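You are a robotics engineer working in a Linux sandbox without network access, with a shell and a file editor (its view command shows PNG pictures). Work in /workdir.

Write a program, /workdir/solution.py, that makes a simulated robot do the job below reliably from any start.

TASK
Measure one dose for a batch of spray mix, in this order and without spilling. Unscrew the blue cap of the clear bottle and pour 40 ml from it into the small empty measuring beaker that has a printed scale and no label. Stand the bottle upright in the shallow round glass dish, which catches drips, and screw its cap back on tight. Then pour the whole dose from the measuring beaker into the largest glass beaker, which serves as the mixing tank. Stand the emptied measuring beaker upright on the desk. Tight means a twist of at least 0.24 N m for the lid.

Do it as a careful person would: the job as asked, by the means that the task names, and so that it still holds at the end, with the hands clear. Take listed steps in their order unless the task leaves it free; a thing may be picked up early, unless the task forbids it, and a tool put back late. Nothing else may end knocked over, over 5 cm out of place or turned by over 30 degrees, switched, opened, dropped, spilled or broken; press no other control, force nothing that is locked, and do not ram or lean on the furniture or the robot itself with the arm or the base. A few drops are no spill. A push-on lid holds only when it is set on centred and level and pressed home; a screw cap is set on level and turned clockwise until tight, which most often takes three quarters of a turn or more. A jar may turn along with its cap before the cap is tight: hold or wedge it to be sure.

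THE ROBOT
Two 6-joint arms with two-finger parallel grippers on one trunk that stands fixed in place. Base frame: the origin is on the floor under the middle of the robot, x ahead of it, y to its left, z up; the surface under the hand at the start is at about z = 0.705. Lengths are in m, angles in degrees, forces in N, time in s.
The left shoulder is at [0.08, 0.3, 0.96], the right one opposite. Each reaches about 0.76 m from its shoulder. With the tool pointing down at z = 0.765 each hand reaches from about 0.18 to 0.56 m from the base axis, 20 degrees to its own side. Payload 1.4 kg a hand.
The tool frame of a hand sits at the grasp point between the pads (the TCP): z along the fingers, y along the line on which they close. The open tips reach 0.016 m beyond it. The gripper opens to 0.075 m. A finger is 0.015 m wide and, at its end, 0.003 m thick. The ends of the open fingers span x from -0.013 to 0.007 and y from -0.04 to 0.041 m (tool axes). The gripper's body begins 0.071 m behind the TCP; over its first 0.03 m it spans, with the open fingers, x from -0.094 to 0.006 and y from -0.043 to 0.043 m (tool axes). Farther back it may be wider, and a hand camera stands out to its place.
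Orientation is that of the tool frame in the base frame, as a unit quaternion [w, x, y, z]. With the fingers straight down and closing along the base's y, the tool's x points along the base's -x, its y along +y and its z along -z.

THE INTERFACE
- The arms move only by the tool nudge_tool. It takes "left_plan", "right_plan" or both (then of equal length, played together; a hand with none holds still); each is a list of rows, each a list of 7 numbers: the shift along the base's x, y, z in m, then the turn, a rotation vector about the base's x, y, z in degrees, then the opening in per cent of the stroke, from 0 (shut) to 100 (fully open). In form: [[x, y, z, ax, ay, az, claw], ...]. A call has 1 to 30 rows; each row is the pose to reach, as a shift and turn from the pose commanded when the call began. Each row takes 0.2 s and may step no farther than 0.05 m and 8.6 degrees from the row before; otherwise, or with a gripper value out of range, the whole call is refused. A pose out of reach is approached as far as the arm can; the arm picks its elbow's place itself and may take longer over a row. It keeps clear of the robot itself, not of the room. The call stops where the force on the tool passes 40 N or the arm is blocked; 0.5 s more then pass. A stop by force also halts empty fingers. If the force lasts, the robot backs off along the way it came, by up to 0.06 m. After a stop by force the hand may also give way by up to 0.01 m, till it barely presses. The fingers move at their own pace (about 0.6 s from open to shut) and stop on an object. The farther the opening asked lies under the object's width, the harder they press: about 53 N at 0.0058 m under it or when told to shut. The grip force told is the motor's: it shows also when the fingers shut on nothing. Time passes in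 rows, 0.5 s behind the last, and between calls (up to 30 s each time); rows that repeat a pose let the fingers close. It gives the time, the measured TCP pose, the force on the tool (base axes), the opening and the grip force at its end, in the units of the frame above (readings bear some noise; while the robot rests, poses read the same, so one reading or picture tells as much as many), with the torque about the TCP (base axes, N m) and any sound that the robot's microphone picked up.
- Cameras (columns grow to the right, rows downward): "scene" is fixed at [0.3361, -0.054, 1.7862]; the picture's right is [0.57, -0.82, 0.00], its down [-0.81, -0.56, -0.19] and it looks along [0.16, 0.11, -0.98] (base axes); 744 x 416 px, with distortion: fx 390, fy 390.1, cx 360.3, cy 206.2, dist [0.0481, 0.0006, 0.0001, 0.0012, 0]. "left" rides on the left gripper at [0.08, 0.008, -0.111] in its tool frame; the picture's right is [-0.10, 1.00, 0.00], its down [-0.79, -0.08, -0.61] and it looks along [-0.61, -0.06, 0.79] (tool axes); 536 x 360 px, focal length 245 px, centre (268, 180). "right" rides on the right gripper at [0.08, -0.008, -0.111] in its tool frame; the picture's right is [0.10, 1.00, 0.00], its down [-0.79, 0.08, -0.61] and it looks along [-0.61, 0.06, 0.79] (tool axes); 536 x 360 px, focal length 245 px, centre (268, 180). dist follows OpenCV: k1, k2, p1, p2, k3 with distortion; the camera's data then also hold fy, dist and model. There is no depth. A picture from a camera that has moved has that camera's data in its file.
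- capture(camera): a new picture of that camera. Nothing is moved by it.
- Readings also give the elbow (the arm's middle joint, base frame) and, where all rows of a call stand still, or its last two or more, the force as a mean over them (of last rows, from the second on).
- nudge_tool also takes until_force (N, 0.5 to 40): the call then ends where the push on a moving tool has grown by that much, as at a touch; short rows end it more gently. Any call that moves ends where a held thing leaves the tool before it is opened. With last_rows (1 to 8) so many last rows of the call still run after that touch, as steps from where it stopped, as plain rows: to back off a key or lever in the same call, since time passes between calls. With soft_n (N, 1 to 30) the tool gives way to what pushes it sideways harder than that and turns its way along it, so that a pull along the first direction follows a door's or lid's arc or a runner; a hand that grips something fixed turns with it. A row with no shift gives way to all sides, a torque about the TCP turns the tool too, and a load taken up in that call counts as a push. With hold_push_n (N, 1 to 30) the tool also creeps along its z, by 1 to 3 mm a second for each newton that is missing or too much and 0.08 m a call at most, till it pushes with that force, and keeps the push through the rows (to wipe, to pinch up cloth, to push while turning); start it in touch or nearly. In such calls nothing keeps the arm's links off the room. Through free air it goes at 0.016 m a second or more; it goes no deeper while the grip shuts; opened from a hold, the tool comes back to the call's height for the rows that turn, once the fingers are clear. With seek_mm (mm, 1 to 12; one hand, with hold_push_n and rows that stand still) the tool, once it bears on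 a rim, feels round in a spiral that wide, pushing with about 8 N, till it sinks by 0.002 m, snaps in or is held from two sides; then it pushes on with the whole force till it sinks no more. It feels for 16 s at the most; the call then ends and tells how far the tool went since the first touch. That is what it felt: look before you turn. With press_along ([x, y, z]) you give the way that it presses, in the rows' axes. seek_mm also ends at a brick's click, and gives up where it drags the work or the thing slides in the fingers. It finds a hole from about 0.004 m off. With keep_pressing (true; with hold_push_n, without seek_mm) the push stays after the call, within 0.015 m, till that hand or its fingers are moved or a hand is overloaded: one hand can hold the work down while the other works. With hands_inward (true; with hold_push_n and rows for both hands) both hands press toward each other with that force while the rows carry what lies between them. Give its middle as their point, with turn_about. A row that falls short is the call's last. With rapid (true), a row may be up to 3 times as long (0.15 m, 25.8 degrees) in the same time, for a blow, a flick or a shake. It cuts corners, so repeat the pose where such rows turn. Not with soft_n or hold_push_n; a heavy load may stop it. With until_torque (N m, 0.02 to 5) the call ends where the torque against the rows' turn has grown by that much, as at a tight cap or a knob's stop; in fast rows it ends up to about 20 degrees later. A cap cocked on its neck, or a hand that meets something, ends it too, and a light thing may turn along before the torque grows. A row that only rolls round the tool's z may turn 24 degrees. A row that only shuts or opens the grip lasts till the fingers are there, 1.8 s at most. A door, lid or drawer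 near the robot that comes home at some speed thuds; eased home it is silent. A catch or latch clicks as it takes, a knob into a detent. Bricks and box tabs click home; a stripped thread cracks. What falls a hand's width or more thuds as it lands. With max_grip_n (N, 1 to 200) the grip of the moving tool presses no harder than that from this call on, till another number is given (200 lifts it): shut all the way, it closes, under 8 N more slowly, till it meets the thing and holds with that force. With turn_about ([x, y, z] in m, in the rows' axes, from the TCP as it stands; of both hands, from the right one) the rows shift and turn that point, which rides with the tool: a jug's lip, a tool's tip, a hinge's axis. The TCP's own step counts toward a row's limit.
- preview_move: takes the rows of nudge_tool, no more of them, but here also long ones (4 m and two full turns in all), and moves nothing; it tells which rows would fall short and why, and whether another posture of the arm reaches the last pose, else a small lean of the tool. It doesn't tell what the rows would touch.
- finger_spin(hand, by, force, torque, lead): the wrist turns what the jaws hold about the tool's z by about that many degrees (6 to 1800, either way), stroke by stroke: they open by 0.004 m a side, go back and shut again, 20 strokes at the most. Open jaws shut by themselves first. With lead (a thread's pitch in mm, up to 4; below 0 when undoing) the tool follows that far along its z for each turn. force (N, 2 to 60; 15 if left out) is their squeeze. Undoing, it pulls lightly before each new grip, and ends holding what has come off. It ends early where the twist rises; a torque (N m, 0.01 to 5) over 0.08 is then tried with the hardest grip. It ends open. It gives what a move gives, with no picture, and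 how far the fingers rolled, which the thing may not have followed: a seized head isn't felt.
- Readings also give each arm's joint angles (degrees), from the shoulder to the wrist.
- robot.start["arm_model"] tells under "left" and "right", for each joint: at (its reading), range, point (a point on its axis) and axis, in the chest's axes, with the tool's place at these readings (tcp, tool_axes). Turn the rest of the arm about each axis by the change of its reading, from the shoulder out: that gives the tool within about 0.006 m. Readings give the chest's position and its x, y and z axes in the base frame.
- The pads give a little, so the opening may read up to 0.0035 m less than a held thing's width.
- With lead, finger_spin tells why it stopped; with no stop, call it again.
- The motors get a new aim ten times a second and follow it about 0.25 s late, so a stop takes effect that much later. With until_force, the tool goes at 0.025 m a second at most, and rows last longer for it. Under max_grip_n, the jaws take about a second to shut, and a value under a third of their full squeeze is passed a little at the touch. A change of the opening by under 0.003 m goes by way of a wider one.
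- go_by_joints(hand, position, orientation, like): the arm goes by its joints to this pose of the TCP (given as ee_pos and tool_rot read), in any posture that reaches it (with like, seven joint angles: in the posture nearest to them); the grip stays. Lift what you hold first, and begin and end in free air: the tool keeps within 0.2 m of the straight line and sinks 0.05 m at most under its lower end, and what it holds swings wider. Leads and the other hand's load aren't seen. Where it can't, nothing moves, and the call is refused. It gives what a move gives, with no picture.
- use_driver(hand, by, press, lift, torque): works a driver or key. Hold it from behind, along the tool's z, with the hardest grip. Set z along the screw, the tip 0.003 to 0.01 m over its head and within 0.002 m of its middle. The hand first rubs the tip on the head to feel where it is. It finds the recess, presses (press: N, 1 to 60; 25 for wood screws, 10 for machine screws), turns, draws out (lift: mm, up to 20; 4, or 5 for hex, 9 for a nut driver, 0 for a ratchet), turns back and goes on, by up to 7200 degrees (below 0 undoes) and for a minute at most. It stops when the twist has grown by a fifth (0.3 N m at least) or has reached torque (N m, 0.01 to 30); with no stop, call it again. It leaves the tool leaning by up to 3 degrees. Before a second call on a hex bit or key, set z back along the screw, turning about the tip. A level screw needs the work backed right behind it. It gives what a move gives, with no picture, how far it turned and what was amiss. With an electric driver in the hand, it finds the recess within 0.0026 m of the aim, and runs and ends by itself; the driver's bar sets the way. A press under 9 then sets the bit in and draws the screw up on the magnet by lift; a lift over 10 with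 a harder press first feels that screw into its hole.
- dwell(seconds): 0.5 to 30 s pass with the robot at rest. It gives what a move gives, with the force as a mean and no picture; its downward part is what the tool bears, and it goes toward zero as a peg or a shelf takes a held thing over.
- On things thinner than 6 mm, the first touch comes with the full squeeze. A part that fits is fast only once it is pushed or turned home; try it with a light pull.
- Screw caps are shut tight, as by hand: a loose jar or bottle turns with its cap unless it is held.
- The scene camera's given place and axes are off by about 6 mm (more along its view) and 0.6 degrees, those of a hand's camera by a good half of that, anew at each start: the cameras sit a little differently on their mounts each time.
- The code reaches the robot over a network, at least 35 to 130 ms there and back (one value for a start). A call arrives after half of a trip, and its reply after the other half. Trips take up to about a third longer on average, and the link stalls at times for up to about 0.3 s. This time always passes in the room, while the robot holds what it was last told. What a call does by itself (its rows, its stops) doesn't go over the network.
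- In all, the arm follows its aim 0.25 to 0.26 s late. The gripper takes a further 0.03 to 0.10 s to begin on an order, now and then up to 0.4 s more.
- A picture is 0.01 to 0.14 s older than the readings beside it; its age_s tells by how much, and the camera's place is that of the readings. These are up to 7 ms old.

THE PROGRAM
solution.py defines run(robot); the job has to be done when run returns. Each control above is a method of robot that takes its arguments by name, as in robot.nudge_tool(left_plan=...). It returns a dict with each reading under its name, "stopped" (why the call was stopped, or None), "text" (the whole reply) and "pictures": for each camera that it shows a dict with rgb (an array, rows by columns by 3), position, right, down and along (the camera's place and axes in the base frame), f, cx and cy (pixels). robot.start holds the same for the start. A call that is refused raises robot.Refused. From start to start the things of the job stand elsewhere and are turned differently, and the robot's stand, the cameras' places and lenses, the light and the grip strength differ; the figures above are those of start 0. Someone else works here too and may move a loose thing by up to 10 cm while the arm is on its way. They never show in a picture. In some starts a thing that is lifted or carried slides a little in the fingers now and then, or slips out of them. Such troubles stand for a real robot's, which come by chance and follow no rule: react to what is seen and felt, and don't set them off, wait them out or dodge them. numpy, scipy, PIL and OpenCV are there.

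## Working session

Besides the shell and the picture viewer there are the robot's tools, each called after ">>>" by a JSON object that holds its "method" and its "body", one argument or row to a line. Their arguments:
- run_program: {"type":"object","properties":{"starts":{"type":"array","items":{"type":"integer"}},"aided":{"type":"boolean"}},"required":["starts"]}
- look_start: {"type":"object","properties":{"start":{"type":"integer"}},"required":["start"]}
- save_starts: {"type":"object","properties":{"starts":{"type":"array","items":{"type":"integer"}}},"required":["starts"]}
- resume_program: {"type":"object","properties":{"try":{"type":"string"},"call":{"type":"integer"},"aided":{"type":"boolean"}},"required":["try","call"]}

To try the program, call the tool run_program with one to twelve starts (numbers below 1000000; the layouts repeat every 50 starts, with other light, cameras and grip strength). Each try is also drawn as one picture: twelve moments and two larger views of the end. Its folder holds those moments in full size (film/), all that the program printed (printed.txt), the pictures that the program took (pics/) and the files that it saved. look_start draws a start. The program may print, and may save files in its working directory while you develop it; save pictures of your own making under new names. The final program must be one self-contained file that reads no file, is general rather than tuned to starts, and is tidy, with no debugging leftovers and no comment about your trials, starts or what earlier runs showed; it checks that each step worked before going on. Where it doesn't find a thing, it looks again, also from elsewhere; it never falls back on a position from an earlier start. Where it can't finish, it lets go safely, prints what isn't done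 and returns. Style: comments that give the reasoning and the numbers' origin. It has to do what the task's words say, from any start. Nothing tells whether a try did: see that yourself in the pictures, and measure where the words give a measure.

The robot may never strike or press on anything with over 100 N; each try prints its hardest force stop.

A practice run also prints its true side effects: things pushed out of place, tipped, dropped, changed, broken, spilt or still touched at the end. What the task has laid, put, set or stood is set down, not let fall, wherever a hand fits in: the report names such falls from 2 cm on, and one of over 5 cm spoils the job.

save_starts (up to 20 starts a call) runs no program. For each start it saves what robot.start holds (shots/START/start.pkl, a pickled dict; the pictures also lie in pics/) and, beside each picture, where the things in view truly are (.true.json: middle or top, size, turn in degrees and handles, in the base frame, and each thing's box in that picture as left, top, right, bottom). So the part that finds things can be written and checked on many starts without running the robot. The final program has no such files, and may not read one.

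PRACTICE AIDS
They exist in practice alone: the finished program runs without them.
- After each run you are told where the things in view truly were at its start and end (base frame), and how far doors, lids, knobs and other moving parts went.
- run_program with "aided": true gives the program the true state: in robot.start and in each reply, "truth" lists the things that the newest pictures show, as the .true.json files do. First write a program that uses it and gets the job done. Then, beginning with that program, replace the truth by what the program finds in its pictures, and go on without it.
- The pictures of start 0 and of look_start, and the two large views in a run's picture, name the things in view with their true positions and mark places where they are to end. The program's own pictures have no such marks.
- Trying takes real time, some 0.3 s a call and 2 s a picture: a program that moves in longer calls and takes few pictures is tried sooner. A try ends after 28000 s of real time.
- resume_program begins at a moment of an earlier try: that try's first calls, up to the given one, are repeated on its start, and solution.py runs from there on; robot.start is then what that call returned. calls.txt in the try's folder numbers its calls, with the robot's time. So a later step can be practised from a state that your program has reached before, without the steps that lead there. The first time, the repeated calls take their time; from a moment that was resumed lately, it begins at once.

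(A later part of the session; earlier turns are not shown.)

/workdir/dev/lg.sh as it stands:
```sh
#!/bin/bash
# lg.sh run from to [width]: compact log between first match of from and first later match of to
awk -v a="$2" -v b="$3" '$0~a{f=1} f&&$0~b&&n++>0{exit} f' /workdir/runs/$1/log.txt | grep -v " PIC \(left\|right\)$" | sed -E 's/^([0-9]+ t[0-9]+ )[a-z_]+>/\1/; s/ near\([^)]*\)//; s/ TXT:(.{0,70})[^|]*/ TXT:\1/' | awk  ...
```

```bash
cd /workdir; cat runs/021_start116/printed.txt | head; dev/lg.sh 021_start116 'pour_dose' 'NEVER' 260 | head -70
```

```text
While trying to pour 40 ml into the measuring beaker: the bottle slipped out of the right hand
While trying to pour 40 ml into the measuring beaker: the right hand's camera does not find the bottle
While trying to pour 40 ml into the measuring beaker: the right hand's camera does not find the bottle
While trying to pour 40 ml into the measuring beaker: the right hand's camera does not find the bottle
Not done: pour 40 ml into the measuring beaker; stand the bottle in the dish; screw the cap on tight; slide the dish back to its place; pour the dose into the tank; stand the measuring beaker on the desk.

99 t96 approach>travel L6 d(159,134,-70) r(18,11,-4) c0 ->(548,104,840) F(-12,4,-0) M(0,-9,-4) o32.3  |L(547,108,835) t19 y62
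100 t98 approach>wait L3 d(0,0,0) r(0,0,0) c0 ->(548,104,840) F(-7,2,-1) M(5,-8,2) o32.3  {find beaker r0.03 -> 0.68 (499.7,30.0,714.5) axis(-0,2)} {__init__ q1.00}
102 t100 lift>settle R4 d(0,0,35) r(0,0,0) c0 ->(404,-56,798) F(5,-0,-6) M(13,0,-5) o64.3  |B(410,-59,793) t2 y124
103 t101 lift>settle R1 d(2,2,13) r(1,0,-0) c0 ->(404,-56,807) F(5,0,-7) M(2,5,-1) o64.3  |B(410,-59,801) t2 y124
104 t103 travel R7 d(139,21,6) r(2,-0,-28) c0 ->(545,-28,842) F(1,0,2) M(-12,15,7) o29.5  |B(552,-34,772) t1 y106 {TROUBLE While trying to pour 40 ml into the measuring beaker: the bottle slipped out of the right hand}
105 t104 open R1 d(0,0,0) r(0,0,0) c100 ->(547,-29,838) F(-9,-1,3) M(-1,-3,-2) o74.8 
106 t106 withdraw>settle R5 d(-3,-40,25) r(0,0,0) c100 ->(544,-68,850) F(9,1,-4) M(-8,-1,-9) o74.8 
107 t107 withdraw>settle R2 d(-0,-1,13) r(1,-1,1) c100 ->(543,-70,863) F(-1,0,0) M(-10,-2,-11) o74.8 
108 t108 withdraw>settle R1 d(1,1,29) r(0,0,0) c100 ->(543,-69,889) F(1,0,-3) M(-5,-7,-2) o74.8 
109 t109 take_bottle>approach>travel R2 d(-67,30,16) r(-2,1,9) c100 ->(479,-40,915) F(7,-0,-2) M(7,5,2) o74.8 
110 t110 take_bottle>approach>settle R1 d(-3,1,-10) r(-1,0,0) c100 ->(476,-40,911) F(5,0,-0) M(9,10,0) o74.8 
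111 t111 take_bottle>approach>wait R3 d(0,0,0) r(0,0,0) c100 ->(476,-40,911) F(3,-1,0) M(7,5,1) o74.8  {fit_ring -> None}
113 t114 take_bottle>approach>look_again>travel R13 d(-286,-360,19) r(-50,-29,45) c100 ->(193,-399,928) F(4,-0,2) M(2,-8,-4) o74.8 
114 t114 take_bottle>approach>look_again>scene PIC scene
115 t118 take_bottle>approach>travel R13 d(283,359,-23) r(49,31,-41) c100 ->(472,-42,905) F(-2,-1,2) M(-14,-2,1) o74.8 
116 t119 take_bottle>approach>wait R3 d(0,0,0) r(0,0,0) c100 ->(472,-43,905) F(-2,-1,2) M(-7,-2,-4) o74.8  {fit_ring -> None}
118 t123 take_bottle>approach>look_again>travel R13 d(-282,-357,25) r(-48,-30,41) c100 ->(192,-397,929) F(2,1,-0) M(0,-3,-5) o74.8 
119 t123 take_bottle>approach>look_again>scene PIC scene
120 t126 take_bottle>approach>travel R13 d(284,358,-24) r(48,30,-41) c100 ->(473,-42,907) F(-1,-0,1) M(-11,2,0) o74.8 
121 t127 take_bottle>approach>wait R3 d(0,0,0) r(0,0,0) c100 ->(473,-42,907) F(-3,0,1) M(-9,0,-1) o74.8  {fit_ring -> None}
123 t131 take_bottle>approach>look_again>travel R13 d(-283,-358,23) r(-48,-30,41) c100 ->(195,-398,928) F(3,-0,-1) M(1,-7,-5) o74.8 
124 t131 take_bottle>approach>look_again>scene PIC scene
125 t134 take_bottle>approach>travel R13 d(281,359,-23) r(48,30,-41) c100 ->(471,-42,907) F(-6,-1,1) M(-8,1,5) o74.8 
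126 t136 take_bottle>approach>wait R3 d(0,0,0) r(0,0,0) c100 ->(471,-42,907) F(-5,-1,1) M(-5,-2,0) o74.8  {fit_ring -> None}
128 t139 take_bottle>approach>look_again>travel R13 d(-281,-358,23) r(-48,-30,41) c100 ->(195,-400,926) F(4,-2,2) M(1,-4,-4) o74.8 
129 t139 take_bottle>approach>look_again>scene PIC scene
130 t143 take_bottle>approach>travel R13 d(281,360,-21) r(48,30,-41) c100 ->(472,-41,906) F(1,-0,1) M(-9,6,1) o74.8 
131 t144 take_bottle>approach>wait R3 d(0,0,0) r(0,0,0) c100 ->(472,-41,905) F(-5,-0,1) M(-5,-2,2) o74.8  {fit_ring -> None}
133 t148 take_bottle>approach>look_again>travel R13 d(-282,-359,25) r(-48,-30,41) c100 ->(192,-397,931) F(4,-1,1) M(1,-8,-6) o74.8 
134 t148 take_bottle>approach>look_again>scene PIC scene {TROUBLE While trying to pour 40 ml into the measuring beaker: the right hand's camera does not find the bottle}
135 t149 open R1 d(0,0,0) r(0,0,0) c100 ->(192,-397,931) F(2,-1,1) M(-1,-5,-3) o74.8 
136 t152 take_bottle>approach>travel R13 d(284,357,-26) r(48,31,-41) c100 ->(472,-42,908) F(-4,-0,2) M(-15,0,3) o74.8 
137 t153 take_bottle>approach>wait R3 d(0,0,0) r(0,0,0) c100 ->(472,-42,908) F(-5,-0,0) M(-1,-6,4) o74.8  {fit_ring -> None}
139 t157 take_bottle>approach>look_again>travel R13 d(-282,-358,22) r(-48,-31,41) c100 ->(194,-399,926) F(4,-0,0) M(3,-5,-7) o74.8 
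140 t157 take_bottle>approach>look_again>scene PIC scene
141 t161 take_bottle>approach>travel R13 d(281,359,-21) r(48,30,-41) c100 ->(470,-41,906) F(-10,0,1) M(-11,-2,-5) o74.8  |L(547,108,833) t19 y62
142 t162 take_bottle>approach>wait R3 d(0,0,0) r(0,0,0) c100 ->(471,-41,906) F(-6,1,1) M(-10,-3,-5) o74.8  {fit_ring -> None}
144 t166 take_bottle>approach>look_again>travel R13 d(-281,-359,24) r(-48,-30,41) c100 ->(196,-400,929) F(5,-1,2) M(2,-7,-7) o74.8 
145 t166 take_bottle>approach>look_again>scene PIC scene
146 t169 take_bottle>approach>travel R12 d(280,360,-24) r(46,33,-35) c100 ->(472,-38,908) F(-4,-0,-0) M(-7,-5,4) o74.8 
147 t170 take_bottle>approach>wait R3 d(0,0,0) r(0,0,0) c100 ->(472,-38,908) F(-5,-0,1) M(-8,-8,3) o74.8  {fit_ring -> None}
149 t174 take_bottle>approach>look_again>travel R13 d(-282,-362,22) r(-46,-33,34) c100 ->(192,-400,928) F(3,-2,1) M(10,-4,-4) o74.8 
150 t174 take_bottle>approach>look_again>scene PIC scene
151 t177 take_bottle>approach>travel R13 d(283,360,-23) r(46,33,-34) c100 ->(473,-42,907) F(-8,-0,1) M(-10,-2,4) o74.8 
152 t178 take_bottle>approach>wait R3 d(0,0,0) r(0,0,0) c100 ->(473,-41,907) F(-6,-0,1) M(-4,-5,1) o74.8  {fit_ring -> None}
154 t182 take_bottle>approach>look_again>travel R12 d(-283,-359,23) r(-45,-33,35) c100 ->(193,-399,927) F(4,-1,2) M(6,-1,-9) o74.8 
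155 t182 take_bottle>approach>look_again>scene PIC scene
156 t185 take_bottle>approach>travel R12 d(283,359,-22) r(45,33,-35) c100 ->(473,-41,905) F(-12,-1,0) M(-7,-12,0) o74.8 
157 t186 take_bottle>approach>wait R3 d(0,0,0) r(0,0,0) c100 ->(474,-40,906) F(-6,0,0) M(-5,-9,5) o74.8  {fit_ring -> None}
159 t190 take_bottle>approach>look_again>travel R12 d(-284,-360,24) r(-46,-33,35) c100 ->(193,-401,929) F(5,-2,2) M(9,-2,-8) o74.8 
160 t190 take_bottle>approach>look_again>scene PIC scene {TROUBLE While trying to pour 40 ml into the measuring beaker: the right hand's camera does not find the bottle}
161 t190 open R1 d(0,0,0) r(0,0,0) c100 ->(193,-401,929) F(3,-1,0) M(-1,-3,-6) o74.8 
162 t194 take_bottle>approach>travel R13 d(283,361,-24) r(46,33,-34) c100 ->(472,-40,907) F(-11,-0,1) M(-15,-4,-2) o74.8 
163 t195 take_bottle>approach>wait R3 d(0,0,0) r(0,0,0) c100 ->(471,-39,907) F(-6,-0,0) M(-4,-6,1) o74.8  {fit_ring -> None}
165 t198 take_bottle>approach>look_again>travel R12 d(-281,-361,23) r(-45,-33,35) c100 ->(194,-400,928) F(5,-2,2) M(5,1,-3) o74.8 
166 t198 take_bottle>approach>look_again>scene PIC scene
167 t202 take_bottle>approach>travel R12 d(282,360,-23) r(46,33,-34) c100 ->(473,-41,908) F(-2,-0,1) M(-7,-6,1) o74.8 
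168 t203 take_bottle>approach>wait R3 d(0,0,0) r(0,0,0) c100 ->(472,-41,908) F(-5,0,1) M(-5,-10,4) o74.8  {fit_ring -> None}
170 t206 take_bottle>approach>look_again>travel R12 d(-282,-359,23) r(-46,-33,34) c100 ->(193,-400,928) F(1,-1,0) M(4,-2,2) o74.8 
171 t206 take_bottle>approach>look_again>scene PIC scene
172 t209 take_bottle>approach>travel R12 d(282,360,-22) r(46,33,-34) c100 ->(474,-39,908) F(-10,-1,1) M(-7,-9,3) o74.8 
173 t210 take_bottle>approach>wait R3 d(0,0,0) r(0,0,0) c100 ->(474,-39,908) F(-6,0,1) M(-3,-8,1) o74.8  {fit_ring -> None}
175 t214 take_bottle>approach>look_again>travel R13 d(-284,-361,22) r(-46,-33,34) c100 ->(192,-400,927) F(4,-2,2) M(8,0,-6) o74.8 
176 t214 take_bottle>approach>look_again>scene PIC scene
177 t218 take_bottle>approach>travel R13 d(283,360,-22) r(46,33,-34) c100 ->(473,-40,909) F(-4,-0,-0) M(-7,-8,4) o74.8 
178 t219 take_bottle>approach>wait R3 d(0,0,0) r(0,0,0) c100 ->(473,-39,909) F(-7,-0,1) M(-4,-7,5) o74.8  {fit_ring -> None}
180 t222 take_bottle>approach>look_again>travel R13 d(-283,-361,21) r(-46,-33,35) c100 ->(191,-400,926) F(3,-0,1) M(4,3,-5) o74.8 
181 t222 take_bottle>approach>look_again>scene PIC scene
182 t226 take_bottle>approach>travel R13 d(285,360,-21) r(46,33,-35) c100 ->(476,-42,908) F(3,-0,0) M(-12,-1,3) o74.8 
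```

```bash
cd /workdir; cat src/p3_motion.py
```

```text
# ------------------------------------------------------------------------------------------------ motion

class Trouble(Exception):
    """A step did not work; it may be tried again."""


def blend(a, b, share):
    return a[0] + share * (b[0] - a[0]), from_rotvec(share * rotvec(b[1] @ a[1].T)) @ a[1]


def strides(a, b, step, angle):
    """How many steps of this length or angle lie between two poses."""
    return max(np.linalg.norm(b[0] - a[0]) / step, np.linalg.norm(rotvec(b[1] @ a[1].T)) / angle, 1e-6)


def paced(path, step, angle):
    """One pose for each row along a path; the first and last rows are short, so that nothing sloshes or swings."""
    marks = np.cumsum([0] + [strides(a, b, step, angle) for a, b in zip(path, path[1:])])
    lengths = np.ones(int(np.ceil(marks[-1])) + (marks[-1] > 2))
    lengths[[0, -1]] = 0.5
    poses = []
    for mark in np.cumsum(lengths) * marks[-1] / lengths.sum():
        k = min(np.searchsorted(marks, mark), len(path) - 1)
        poses.append(blend(path[k - 1], path[k], (mark - marks[k - 1]) / (marks[k] - marks[k - 1])))
    return poses


def raised(pose, height):
    return pose[0] + height * UP, pose[1]


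# Each thing as a stack of cylinders (radius, height of the top), and its width where it is gripped.
STACKS = {"bottle": [(0.033, 0.085), (0.025, 0.105), (0.018, 0.137)], "beaker": [(0.028, 0.072)],
          "tank": [(0.048, 0.125)], "dish": [(0.044, 0.014)], "cap": [(0.017, 0.016)]}
WIDTHS = {"bottle": 0.066, "beaker": 0.055, "cap": 0.034}
NOTHING = np.array([[9.0, 9.0, 9.0, 0.0]])  # a ball out of everyone's way


class Held:
    """A thing in the fingers: the middle of its foot and its axis, in the tool frame."""

    def __init__(self, name, pose, foot):
        self.name, self.heading, self.upright = name, azimuth_of(pose[1][:, 2]), pose[1]
        self.foot, self.axis = (foot - pose[0]) @ pose[1], UP @ pose[1]
        balls, low = [], 0.0
        for radius, top in STACKS[name]:
            for height in np.linspace(low + 0.008, top - 0.008, int((top - low) / 0.025) + 1):
                balls += [(*point, 0.008) for point in circle(self.foot + height * self.axis, self.axis, radius - 0.007, 8)]
            low = top
        self.balls = np.array(balls)

    def standing(self, foot, heading):
        """The tool pose in which it is upright with its foot there."""
        R = turn(UP, heading - self.heading) @ swing(self.upright @ self.axis, UP) @ self.upright
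        return foot - R @ self.foot, R

    def pouring(self, lip, heading, azimuth, tilt, height, radius):
        """The tool pose in which it is tipped toward the azimuth, with the lowest point of its mouth at the lip."""
        p, R = self.standing(-height * UP - radius * toward(azimuth), heading)
        tip = turn(toward(azimuth + 90), tilt)
        return lip + tip @ p, tip @ R


class Arm:
    """One arm. Its soft joints trail their command, so each move is given from where the hand is read to be."""

    def __init__(self, robot, hand, readings):
        self.robot, self.hand, self.readings = robot, hand, readings
        self.camera = CAMERA_PLACE[hand]
        self.plumb = np.eye(3)  # from the tool's frame as read to the true one, as far as a picture has shown it
        self.claw = 100.0
        self.held = None
        self.aim = self.pose

    @property
    def pose(self):
        w, x, y, z = self.readings[self.hand + "_tool_rot"]
        return np.array(self.readings[self.hand + "_ee_pos"]), Rotation.from_quat([x, y, z, w]).as_matrix() @ self.plumb

    @property
    def heading(self):
        return azimuth_of(self.pose[1][:, 2])

    @property
    def opening(self):
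        return self.readings[self.hand + "_opening"]

    def held_point(self, height=0.0):
        """Where the point of the held thing's axis at this height over its foot is."""
        p, R = self.pose
        return p + R @ (self.held.foot + height * self.held.axis)

    def view(self, picture):
        p, R = self.pose
        return View(picture, p + R @ self.camera, CAMERA_AXES[self.hand] @ R.T)

    def look(self):
        return self.view(self.robot.capture(camera=self.hand)["pictures"][self.hand])

    def set_plumb(self, axis, point):
        """Takes an axis that was seen for truly upright; gives where a point seen with it then lies."""
        p, R = self.pose
        fix = swing(axis, UP)
        self.use_plumb(self.plumb @ R.T @ fix @ R)
        return p + fix @ (point - p)

    def use_plumb(self, plumb):
        self.plumb, self.aim = plumb, (self.aim[0], self.aim[1] @ self.plumb.T @ plumb)

    def rows(self, poses, start):
        return [[*map(float, p - start[0]), *map(float, rotvec(R @ start[1].T)), float(self.claw)] for p, R in poses]

    def book(self, reply, start, end):
        """Notes a call's outcome; tells whether it was stopped."""
        before = self.held and self.held_point()
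        self.readings.update(reply)
        cut_short = reply["stopped"] or "out of reach" in reply["text"]
        self.aim = self.pose if cut_short else (self.aim[0] + end[0] - start[0], end[1] @ start[1].T @ self.aim[1])
        if self.held and self.opening < WIDTHS[self.held.name] - 0.008:
            slipped, self.held = Slipped(self, (before + self.held_point()) / 2), None
            raise slipped
        return bool(reply["stopped"])

    def play(self, poses, start=None, may_stop=False, **options):
        """One row for each pose, reckoned from where the hand is or from start; tells whether they were stopped."""
        start = start or self.pose
        for first in range(0, len(poses), 30):
            part = poses[first:first + 30]
            reply = self.robot.nudge_tool(**{self.hand + "_plan": self.rows(part, start)}, **options)
            stopped = self.book(reply, start, part[-1])
            if "hold_push_n" in options:
                self.aim = self.pose
            if stopped and not may_stop:
                raise Trouble(f"the {self.hand} arm was stopped: {reply['stopped']}")
            if stopped:
                return True
            start = part[-1]
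        return False

    def follow(self, path, step=0.04, angle=8.0, **options):
        return self.play(paced([self.pose] + path, step, angle), **options)

    def shift(self, by, step=0.015):
        p, R = self.pose
        self.follow([(p + by, R)], step)

    def press(self, depth, turned=np.eye(3)):
        """Commands the hand slowly downward; gives by how much it stays behind."""
        p, R = self.pose
        self.follow([(p - depth * UP, turned @ R)], 0.004, 2.5)
        return depth - (p[2] - self.pose[0][2])

    def settle(self, pose, within=0.002, tries=3, step=0.02):
        """Goes to a pose, and makes up for what the joints then lack."""
        for _ in range(tries):
            if strides(self.pose, pose, within, 500 * within) < 1:
                break
            self.follow([pose], step, 6.0)

    def wait(self, seconds):
        """The call itself adds half a second."""
        self.play([self.pose] * max(1, round((seconds - 0.5) / 0.2)))

    def relax(self, sag):
        """Commands the pose that the hand is in, so that it neither presses nor springs when it lets go."""
        p, R = self.pose
        self.follow([(p + np.clip(p - self.aim[0], -0.02, 0.02) + sag * UP, R @ self.aim[1].T @ R)], 0.02)
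        risen = self.pose[0][2] - p[2]
        if risen > 0.003:
            self.shift(-(risen + 0.002) * UP)

    def open(self, claw=100.0):
        self.held, self.claw = None, claw
        self.play([self.pose])

    def shut_on(self, name, foot, **options):
        """The pads give, so the opening may read up to 0.0035 less than the thing's width."""
        self.claw = 0.0
        self.play([self.pose], **options)
        if not -0.006 < self.opening - WIDTHS[name] < 0.004:
            width = self.opening
            self.open()
            raise Trouble(f"the {self.hand} hand shut to {width:.3f} m, not on the {name}")
        p, R = self.pose
        self.held = Held(name, (p, R), foot - R[:, 1] * ((foot - p) @ R[:, 1]))  # the fingers centre it

    def lift(self, height):
        """The joints take up their friction and the load before the hand rises, so it needs a second go."""
        self.settle(raised(self.pose, height), 0.006, 2, 0.015)

    def lower_to_touch(self, expected):
        """Lowers the hand to about the expected height, on until it stays behind its command, and eases off."""
        p, R = self.pose
        self.settle((np.r_[p[:2], expected + 0.010], R), 0.003, 2, 0.012)
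        behind = 0.0
        for _ in range(9):
            z = self.pose[0][2]
            self.play([(np.r_[p[:2], z - 0.006], R)])
            moved = z - self.pose[0][2]
            behind = behind + 0.006 - moved if moved < 0.003 else 0.0
            if behind > (0.009 if z < expected + 0.008 else 0.02):
                self.shift((behind - 0.004) * UP)
                return
        raise Trouble(f"the {self.held.name} met nothing to stand on")


class Slipped(Trouble):
    def __init__(self, arm, near):
        super().__init__(f"the {arm.held.name} slipped out of the {arm.hand} hand")
        self.name, self.near = arm.held.name, near


class Desk:
    """What stands where, and how much room a pose of an arm has among it."""
    # Other lab things stand behind those of the job, none of the nearer ones higher than a small beaker.
    CLUTTER_TOP = DESK + 0.075
    # A tall cabinet stands right of the work, 0.3 m beyond the things and at least this far from the robot.
    WALL_Y = -0.62

    def __init__(self, arms):
        self.arms = arms
        self.feet = {}
        self.front, self.back, self.wall = 0.25, 0.55, self.WALL_Y

    def stack(self, name):
        return np.array([(*self.feet[name][:2], radius, DESK + top) for radius, top in STACKS[name]])

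    def posts(self, ignore=()):
        ignore = [*ignore, *(arm.held.name for arm in self.arms.values() if arm.held)]
        return np.vstack([(9.0, 9.0, 0.0, 0.0)] + [self.stack(name) for name in self.feet if name not in ignore])

    @staticmethod
    def balls(arm, pose, opening=None):
        """The arm's balls, or None out of reach, and the way that it has to spare; a joint's degree counts as 4 mm."""
        q = joints_for(arm.hand, *pose)
        if q is None:
            return None, -0.1
        balls = arm_balls(arm.hand, q, *pose, arm.opening if opening is None else opening)
        # A nearly straight arm magnifies its backlash, so what it could still stretch counts too.
        stretch = UPPER_ARM + FOREARM - abs(UPPER_ARM + FOREARM * np.exp(1j * np.radians(q[2] - FOREARM_BEND)))
        return balls, min(0.55 * stretch + 0.003, 0.004 * np.min([q - JOINT_LOW, JOINT_HIGH - q]))

    def other_arm(self, arm, poses=None):
        other = self.arms["left" if arm.hand == "right" else "right"]
        parts = [self.balls(other, pose)[0] for pose in poses or [other.pose]]
        parts += [placed(other.held.balls, *pose) for pose in poses or [other.pose] if other.held]
        return np.vstack([part for part in parts if part is not None] + [NOTHING])

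    def room(self, arm, poses, posts, other, opening=None, held=None, load_posts=None):
        """The least gap at any of the poses."""
        return min(self.gaps(arm, poses, posts, other, opening, held, load_posts))

    def gaps(self, arm, poses, posts, other, opening=None, held=None, load_posts=None):
        held = held or arm.held
        for pose in poses:
            balls, spare = self.balls(arm, pose, opening)
            if spare < 0:
                yield -0.1
                return
            x, y, z, r = balls.T
            gaps = [spare, gap_to_posts(balls, posts), gap_to_balls(balls, other),
                    (z - r).min() - DESK + 0.012,  # the desk's height is known better than any place on it
                    (y - r).min() - self.wall,
                    (np.maximum(self.back - x, z - self.CLUTTER_TOP) - r).min() + 0.01,
                    (np.max([x - 0.11, np.abs(y) - 0.42, z - 0.96], axis=0) - r).min()]  # the trunk and shoulders
            if held:
                load = placed(held.balls, *pose)
                gaps += [gap_to_posts(load, posts if load_posts is None else load_posts), gap_to_balls(load, other)]
            yield min(gaps)

    def route(self, arm, goal):
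        """The roomiest of the direct way and of detours over and around things. A vessel is kept upright."""
        start, posts, other = arm.pose, self.posts(), self.other_arm(arm)
        keep_upright = arm.held is not None and arm.held.name != "cap"

        def leg(a, b):
            shares = np.linspace(0, 1, int(strides(a, b, 0.025, 12.0)) + 2)[1:]
            ends = [joints_for(arm.hand, *pose) for pose in (a, b)]
            if keep_upright or ends[0] is None or ends[1] is None:
                return [blend(a, b, share) for share in shares]
            return [pose_for(arm.hand, ends[0] + share * (ends[1] - ends[0])) for share in shares]

        def path(stops):
            return [pose for a, b in zip([start] + stops, stops + [goal]) for pose in leg(a, b)]
        tight = [(end[0], 0.03 - max(self.room(arm, [end], posts, other), -0.01)) for end in (start, goal)]

        def room(stops):
            # Next to an end that is itself close to something, no more room can be asked for than it has.
            poses = path(stops)
            return min(gap + max(0.0, *(lack - 0.4 * np.linalg.norm(pose[0] - end) for end, lack in tight))
                       for pose, gap in zip(poses, self.gaps(arm, poses, posts, other)))
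        middle, options = blend(start, goal, 0.5), [(0.0, [])]
        for up in (0.04, 0.08, 0.13, 0.18):
            top = max(start[0][2], goal[0][2]) + up - 0.04
            options += [(0.002 + 0.02 * up, [raised(middle, up)]),
                        (0.003 + 0.02 * up, [raised(end, top - end[0][2]) for end in (start, goal)])]
        for azimuth, by, up in itertools.product(range(0, 360, 60), (0.07, 0.14), (0.0, 0.08)):
            options.append((0.003 + 0.03 * (by + up), [(middle[0] + by * toward(azimuth) + up * UP, middle[1])]))
        stops = roomiest(options, room, least=0.008)
        if stops is None:
            raise Trouble(f"the {arm.hand} hand has no clear way")
        return path(stops)

    def travel(self, arm, goal):
        """An open vessel goes at half the pace."""
        careful = arm.held is not None and arm.held.name != "cap"
        arm.follow(self.route(arm, goal), 0.025 if careful else 0.045, 8.0)
```

```bash
cd /workdir; cat dev/u.py; cat src/p2_vision.py | sed -n 1,260p
```

```text
import sys,pickle,glob,time
for _f in ('p1_geometry','p2_vision'): exec(compile(open('/workdir/src/%s.py'%_f).read(),_f,'exec'))
np.set_printoptions(precision=1,suppress=True,linewidth=200)
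N=dict(beaker="one hundred millilitre beaker", dish="petri dish", tank="large beaker",bottle="working methanol bottle",cap="lid")
def tp(d,h):
    w,x,y,z=d[h+'_tool_rot'];return np.array(d[h+'_ee_pos']),Rotation.from_quat([x,y,z,w]).as_matrix()
def load(f,mount=None):
    if not f.endswith('.pkl'): f=glob.glob(f+'*.pkl')[0]
    d=pickle.load(open(f,'rb'));cam=list(d['pictures'])[0]
    if cam=='scene': return View(d['pictures'][cam]),d
    p,R=tp(d,cam);return View(d['pictures'][cam],p+R@(mount or d['mount'])[cam],CAMERA_AXES[cam]@R.T),d
def true(d,k): return np.array(d['T'][N[k]]['centre'])
def look_at(v,c,size=(240,330),scale=0.00033):
    a=unit(c-v.position);r=unit(np.cross(a,UP));u=np.cross(r,a)
    X,Y=np.meshgrid(np.arange(size[0])-size[0]/2,size[1]/2-np.arange(size[1]))
    px=v.pixels(c+scale*(X[...,None]*r+Y[...,None]*u)).astype(np.float32)
    return cv2.remap(v.rgb,px[...,0],px[...,1],cv2.INTER_CUBIC).clip(0,255).astype(np.uint8)[...,::-1].copy()
def sheet(ims,cols):
    while len(ims)%cols: ims.append(ims[0]*0)
    cv2.imwrite('/workdir/pics/z.png',np.vstack([np.hstack(ims[i:i+cols]) for i in range(0,len(ims),cols)]))
class Run:
    def __init__(s,name):
        f=open('/workdir/runs/%s/rec.pkl'%name,'rb');s.start=pickle.load(f);s.calls=[None];s.V={};s.name=name
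        try:
            while True: s.calls.append(pickle.load(f))
        except (EOFError,pickle.UnpicklingError): pass
        try:
            f=open('/workdir/runs/%s/views.pkl'%name,'rb')
            while True: k,*r=pickle.load(f);s.V[k]=r
        except (EOFError,FileNotFoundError): pass
        s.log={int(l.split()[0]):l for l in open('/workdir/runs/%s/log.txt'%name) if l[0].isdigit()}
    def pics(s,*words): return [k for k,l in s.log.items() if 'PIC' in l and all(w in l for w in words)]
    def view(s,k):
        pic=list(s.calls[k][2]['pictures'].values())[0]
        return View(pic,*s.V[k][:2]) if k in s.V else View(pic)
    def true(s,k,name):
        for j in range(k,0,-1):
            for t in s.calls[j][2].get('truth') or []:
                if t['name']==N[name]: return np.array(t['centre'])
    def raw(s,k,scale=1.0):
        im=s.view(k).rgb.astype(np.uint8)[...,::-1]
        im=cv2.resize(im[::-1,::-1] if k in s.V else im,None,fx=scale,fy=scale,interpolation=cv2.INTER_AREA)
        return tag(im,k)
def tag(im,t):
    im=im.copy();cv2.putText(im,str(t),(3,12),0,0.45,(0,255,255),1);return im
def crop(v,c,half=70,z=3,img=None,pts=()):
    u,w=np.round(v.pixels(c)).astype(int)
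    im=np.pad(v.rgb if img is None else img,((200,200),(200,200),(0,0)))[w+200-half:w+200+half,u+200-half:u+200+half]
    im=cv2.resize(im.clip(0,255).astype(np.uint8)[...,::-1],None,fx=z,fy=z,interpolation=cv2.INTER_CUBIC)
    for p,col in pts:
        for x,y in p: cv2.circle(im,(int((x-u+half+.5)*z),int((y-w+half+.5)*z)),1,col,-1)
    return im[::-1,::-1].copy()
def grey(a,k): return np.dstack([128+k*(a-np.median(a))]*3)

# ------------------------------------------------------------------------------------------------ vision

class View:
    """A picture with its camera."""

    def __init__(self, picture, position=None, axes=None):
        self.rgb = np.asarray(picture["rgb"]).astype(np.float32)
        self.position = np.array(picture["position"], float) if position is None else position
        self.axes = square_up([picture["right"], picture["down"], picture["along"]]) if axes is None else axes
        self.f = float(picture["f"])
        self.K = np.array([[self.f, 0, picture["cx"]], [0, picture.get("fy", self.f), picture["cy"]], [0, 0, 1.0]])
        self.dist = np.array(picture.get("dist", np.zeros(5)), float)

    def pixels(self, points):
        c = (np.asarray(points, float) - self.position) @ self.axes.T
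        x, y = (c[..., k] / np.maximum(c[..., 2], 1e-3) for k in (0, 1))
        k1, k2, p1, p2, k3 = self.dist
        r2 = np.minimum(x * x + y * y, 4.0)
        grow = 1 + r2 * (k1 + r2 * (k2 + r2 * k3))
        x, y = x * grow + 2 * p1 * x * y + p2 * (r2 + 2 * x * x), y * grow + p1 * (r2 + 2 * y * y) + 2 * p2 * x * y
        return np.stack([x * self.K[0, 0] + self.K[0, 2], y * self.K[1, 1] + self.K[1, 2]], -1) - 0.5

    def ray(self, pixel):
        x, y = cv2.undistortPoints(np.array([[pixel]], float) + 0.5, self.K, self.dist)[0, 0]
        return unit(np.array([x, y, 1.0]) @ self.axes)

    def at_height(self, pixel, z):
        ray = self.ray(pixel)
        return self.position + ray * (z - self.position[2]) / min(ray[2], -1e-3)

    def scale(self, point):
        """Pixels per metre at this point."""
        return self.f / max((point - self.position) @ self.axes[2], 0.03)

    def behind(self, centre, axis, radius, half_height):
        """A mask of what a cylinder covers in the picture, with two pixels to spare."""
        corners = self.pixels(np.vstack([circle(centre + z * axis, axis, radius) for z in (-half_height, half_height)]))
        mask = cv2.fillConvexPoly(np.zeros(self.rgb.shape[:2], np.uint8), cv2.convexHull(np.round(corners).astype(np.int32)), 1)
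        return cv2.dilate(mask, np.ones((5, 5))) > 0

    def circle(self, centre, axis, radius, count=48):
        """The pixels of a circle and their outward normals."""
        px = self.pixels(circle(centre, axis, radius, count))
        return px, outward(px)


def outward(loop):
    """The outward normals of a closed loop of pixels."""
    along = np.roll(loop, -1, 0) - np.roll(loop, 1, 0)
    normal = np.c_[along[:, 1], -along[:, 0]] / (np.linalg.norm(along, axis=1, keepdims=True) + 1e-9)
    return normal * np.sign(((loop - loop.mean(0)) * normal).sum())


def square_up(axes):
    u, _, vt = np.linalg.svd(np.array(axes, float))
    return u @ vt


def sample(image, px):
    return map_coordinates(image, [px[..., 1], px[..., 0]], order=1)


def grid(reach, step):
    return np.mgrid[-reach:reach + step / 2:step, -reach:reach + step / 2:step].reshape(2, -1).T


def leaning(angles):
    """The upright direction, turned about x and y."""
    return from_rotvec([angles[0], angles[1], 0]) @ UP


# The hand cameras as given: place and axes in the tool frame, and the lens.
CAMERA_PLACE = {hand: np.array([0.08, -0.008 * side, -0.111]) for hand, side in SIDE.items()}
CAMERA_AXES = {hand: square_up([(0.098 * side, 0.995, 0), (-0.787, 0.078 * side, -0.612), (-0.609, 0.060 * side, 0.791)])
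               for hand, side in SIDE.items()}
HAND_FOCAL, HAND_CENTRE = 244.7, np.array([268.0, 180.0])
# The two open finger tips in the right hand's picture: where they lie, and their outlines from there (pixels).
TIP_PIXELS = np.array([(200.0, 147.0), (334.0, 157.0)])
TIP_OUTLINES = np.array([
    [(-27.3, 26), (-15.7, 14), (-6.3, 3), (-3.8, 0), (-1.8, -3.3), (2.2, -3.3), (3.9, 0), (4.7, 12), (3.4, 26)],
    [(-7.7, 26), (-7.4, 14), (-4.7, 3), (-3.8, 0), (-2.0, -3.3), (1.9, -3.3), (3.9, 0), (9.6, 8), (22.8, 26)]])
TIP_MIDDLE, TIP_SPAN = np.array([0.0052, 0.0, 0.0118]), 0.078


def camera_place(hand, pictures):
    """Where the camera really sits on the tool, from where it sees its own open finger tips.

    Pictures with different backgrounds are summed, as only the dark fingers stay put in them.
    """
    slopes = []
    for picture in pictures:
        grey = np.log(np.asarray(picture["rgb"], np.float32).max(2) + 12)
        slopes.append(np.gradient(cv2.GaussianBlur(grey[:, ::-1] if hand == "left" else grey, (0, 0), 0.8)))
    tips = []
    for corners, tip in zip(TIP_OUTLINES, TIP_PIXELS):
        sides = [(a, b - a, np.ceil(np.linalg.norm(b - a))) for a, b in zip(corners[:-1], corners[1:])]
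        points = np.array([a + d * t / n for a, d, n in sides for t in np.arange(0.5, n)])
        normals = np.array([unit(np.array([d[1], -d[0]])) for _, d, n in sides for _ in range(int(n))])
        for reach, step in ((24, 1.0), (1, 0.1)):
            tries = tip + grid(reach, step)
            at = tries[:, None] + points
            rise = np.array([sample(gx, at) * normals[:, 0] + sample(gy, at) * normals[:, 1] for gy, gx in slopes])
            tip = tries[np.tanh(rise / 0.25).sum((0, 2)).argmax()]
        tips.append(tip + 0.5 - HAND_CENTRE)
    tips = np.array(tips[::-1]) * [-1, 1] if hand == "left" else np.array(tips)
    rays = np.c_[tips / HAND_FOCAL, [1, 1]] @ CAMERA_AXES[hand]
    rays /= np.hypot(rays[:, 0], rays[:, 2])[:, None]
    seen = rays * TIP_SPAN / (rays[1, 1] - rays[0, 1])
    if np.linalg.norm((seen[1] - seen[0])[[0, 2]]) > 0.002:  # not a mirrored pair, so not the fingers
        return CAMERA_PLACE[hand]
    return TIP_MIDDLE - seen.mean(0)


def in_plain_view(hand, p, R, points):
    """Whether the hand's camera shows these points well inside its picture and beside its half-shut fingers."""
    c = ((points - p) @ R - CAMERA_PLACE[hand]) @ CAMERA_AXES[hand].T
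    u, v = HAND_FOCAL * c[:, :2].T / np.maximum(c[:, 2], 1e-3)
    beside_fingers = (v < -50) | (np.abs(u) > 55 + 0.85 * (v + 32))
    return bool(np.all((np.abs(u) < 240) & (np.abs(v) < 155) & beside_fingers))


# Clear glass shows only as lines: a beaker's rim is bluer than what lies behind it, the edges of the dish
# are dark (from close by, the inner one is a faint band), and a wall or a liquid's surface is a step to
# darker. The sizes are those of the glassware as these lines show it: circles as (radius, height, look),
# the wall as (radius, from, to), and the foot's radius.
BLUE_LINE, DARK_LINE, DARK_BAND, STEP = range(4)
OUTLINES = {
    "beaker": dict(circles=[(0.0260, 0.0705, BLUE_LINE)], wall=(0.0250, 0.008, 0.062), foot=0.0232),
    "beaker with dose": dict(circles=[(0.0260, 0.0705, BLUE_LINE), (0.0234, 0.0235, STEP)], wall=(0.0250, 0.008, 0.062), foot=0.0232),
    "tank": dict(circles=[(0.0465, 0.1240, BLUE_LINE)], wall=(0.0450, 0.008, 0.115), foot=0.0442),
    "dish": dict(circles=[(0.0355, 0.0020, DARK_BAND), (0.0432, 0.0135, DARK_LINE)]),
    "dish from above": dict(circles=[(0.0355, 0.0020, DARK_LINE)]),
    "dish mirroring a lamp": dict(circles=[(0.0355, 0.0020, DARK_LINE), (0.0432, 0.0135, DARK_LINE)]),
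    "bottle": dict(circles=[(0.0330, 0.072, STEP), (0.0312, 0.039, STEP)]),
}


def outline(view, name, foot, axis=UP):
    """Pixels, outward normals and looks of the lines that a glass thing shows to this camera."""
    shape = OUTLINES[name]
    to_camera = view.position - foot
    front = to_camera - (to_camera @ axis) * axis
    span = np.linalg.norm(front)
    front, side = unit(front), np.cross(axis, unit(front))
    parts = []

    def add(angles, radius, heights, look, upright=False):
        out = np.cos(angles)[:, None] * front + np.sin(angles)[:, None] * side
        points = foot + radius * out + np.multiply.outer(heights + 0 * angles, axis)
        parts.append((points, axis + 0 * out if upright else np.cross(axis, out), out, np.full(len(angles), look)))
    for radius, height, look in shape["circles"]:
        add(np.linspace(0, 2 * np.pi, 56, endpoint=False), radius, height, look)
    if "wall" in shape and span > 1.5 * shape["wall"][0]:
        radius, low, high = shape["wall"]
        count = int(np.clip(40 * span / np.linalg.norm(to_camera), 2, 20))  # the steeper the view, the shorter
        for sign in (-1, 1):
            add(np.full(count, sign * np.arccos(radius / span)), radius, np.linspace(low, high, count), STEP, True)
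        add(np.linspace(-1.1, 1.1, 22), shape["foot"], 0.0008, STEP)
    points, tangents, outs, looks = (np.concatenate(part) for part in zip(*parts))
    px = view.pixels(points)
    along = view.pixels(points + 1e-4 * tangents) - px
    normal = np.c_[along[:, 1], -along[:, 0]] / (np.linalg.norm(along, axis=1, keepdims=True) + 1e-12)
    normal *= np.where(((view.pixels(points + 1e-4 * outs) - px) * normal).sum(1) < 0, -1, 1)[:, None]
    return px, normal, looks


def tint(rgb):
    """How blue each pixel is, whatever its brightness."""
    log = np.log(rgb + 12)
    return log[..., 2] - 0.5 * (log[..., 0] + log[..., 1])


class Lines:
    """Finds glassware by how strongly a picture shows each of its lines, from -1 to 1."""
    PAD = 140

    def __init__(self, view, hidden=False):
        self.shown = np.ones(view.rgb.shape[:2], np.float32) * np.logical_not(hidden)

        def slope(image, dx, dy):
            return cv2.Sobel(image, cv2.CV_32F, dx, dy, ksize=1 if 2 in (dx, dy) else 3) * self.shown

        def bend(image):
            return [slope(image, 2, 0), slope(image, 1, 1) / 4, slope(image, 0, 2)]
        # Logarithms make it independent of the light; each divisor is the contrast of a faint line of its kind.
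        red, blue = (cv2.GaussianBlur(np.log(view.rgb[..., k] + 12), (0, 0), 0.9) for k in (0, 2))
        bluish = cv2.GaussianBlur(tint(view.rgb), (0, 0), 1.1)
        self.fields = {BLUE_LINE: bend(-bluish / 0.008), DARK_LINE: bend(blue / 0.06),
                       DARK_BAND: bend(cv2.GaussianBlur(blue, (0, 0), 1.3) / 0.01),
                       STEP: [slope(red, 1, 0) / 0.16, slope(red, 0, 1) / 0.16]}
        self.view, self.maps = view, {}

    @staticmethod
    def response(look, field, nx, ny):
        """Contrast across the expected line counts, contrast along it speaks for something else."""
        if look == STEP:
            across, along = field[0] * nx + field[1] * ny, field[0] * ny - field[1] * nx
        else:
            across = field[0] * nx * nx + 2 * field[1] * nx * ny + field[2] * ny * ny
            along = field[0] + field[2] - across
        return across / (1 + np.abs(across) + np.abs(along) * (2 if look in (BLUE_LINE, STEP) else 4))

    def score(self, name, foot, axis=UP):
        px, normal, looks = outline(self.view, name, foot, axis)
        total = 0.0
        for look in np.unique(looks):
            field = [sample(image, px[looks == look]) for image in self.fields[look]]
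            total += self.response(look, field, *normal[looks == look].T).sum()
        return total / max(sample(self.shown, px).sum(), 0.6 * len(px))  # a part may be out of sight, but not most

    def best_shift(self, name, foot, reach):
        """The best score as the outline is shifted by up to reach pixels, and the foot and axis that go with it."""
        view = self.view
        px, normal, looks = outline(view, name, foot)
        height, width = view.rgb.shape[:2]
        total = np.zeros((2 * reach + 1,) * 2, np.float32)
        ways = np.round(np.arctan2(normal[:, 1], normal[:, 0]) * 8 / np.pi).astype(int) % np.where(looks == STEP, 16, 8)
        for (u, v), way, look in zip(np.round(px).astype(int).tolist(), ways.tolist(), looks.tolist()):
            if -reach < u < width + reach and -reach < v < height + reach:
                if (way, look) not in self.maps:
                    nx, ny = toward(22.5 * way)[:2].astype(np.float32)
                    self.maps[way, look] = np.pad(self.response(look, self.fields[look], nx, ny), self.PAD)
                u, v = u + self.PAD - reach, v + self.PAD - reach
                total += self.maps[way, look][v:v + 2 * reach + 1, u:u + 2 * reach + 1]
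        v, u = np.unravel_index(total.argmax(), total.shape)
        # A shift in the picture is a turn about the camera, which leans the thing as well.
        rim = foot + UP * OUTLINES[name]["circles"][0][1]
        about = swing(rim - view.position, view.ray(view.pixels(rim) + [u - reach, v - reach]))
        return total[v, u] / len(px), view.position + about @ (foot - view.position), about @ UP

    def search(self, name, places, reach):
        """Scores, feet and axes within reach pixels of the places, the best first."""
        return sorted((self.best_shift(name, foot, reach) for foot in places), key=lambda fit: -fit[0])

    def refine(self, name, foot, axis):
        """Score, foot and axis of the best fit nearby. The dish is too low to show its axis."""
        height = OUTLINES[name]["circles"][0][1]
        rim, lean = foot + height * axis, np.degrees([-axis[1], axis[0]])
        sight = rim - self.view.position
        across = unit(np.cross(sight, [0.3, 0.2, 0.93]))
        # Each unknown moves the outline by about a pixel.
        basis = np.array([across, np.cross(unit(sight), across), sight / 0.05]) / self.view.scale(rim)

        def pose(v):
            axis = leaning(lean + 2 * v[3:] if len(v) > 3 else lean)
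            return rim + v[:3] @ basis - height * axis, axis
        v = np.zeros(3 if name == "dish" else 5)
        for step in (1.5, 0.6):
            options = dict(initial_simplex=np.vstack([v, v + step * np.eye(len(v))]), xatol=0.05, fatol=5e-4)
            v = minimize(lambda w: 0.0012 * (w[3:] ** 2).sum() - self.score(name, *pose(w)), v,
                         method="Nelder-Mead", options=options).x
        return (self.score(name, *pose(v)), *pose(v))

    def find(self, name, near, radius):
        """The best fit within the radius, for a hand's camera: it may look 10 degrees (45 pixels) off its reading."""
        places = [near + [x, y, 0] for x, y in grid(radius + 0.015, 0.015) if np.hypot(x, y) < radius + 0.02]
        fits = []
        for _, foot, axis in self.search(name, places, 45):
            if len(fits) < 8 and all(np.linalg.norm(foot - other) > 0.003 or angle_between(axis, lean) > 3 for other, lean in fits):
```

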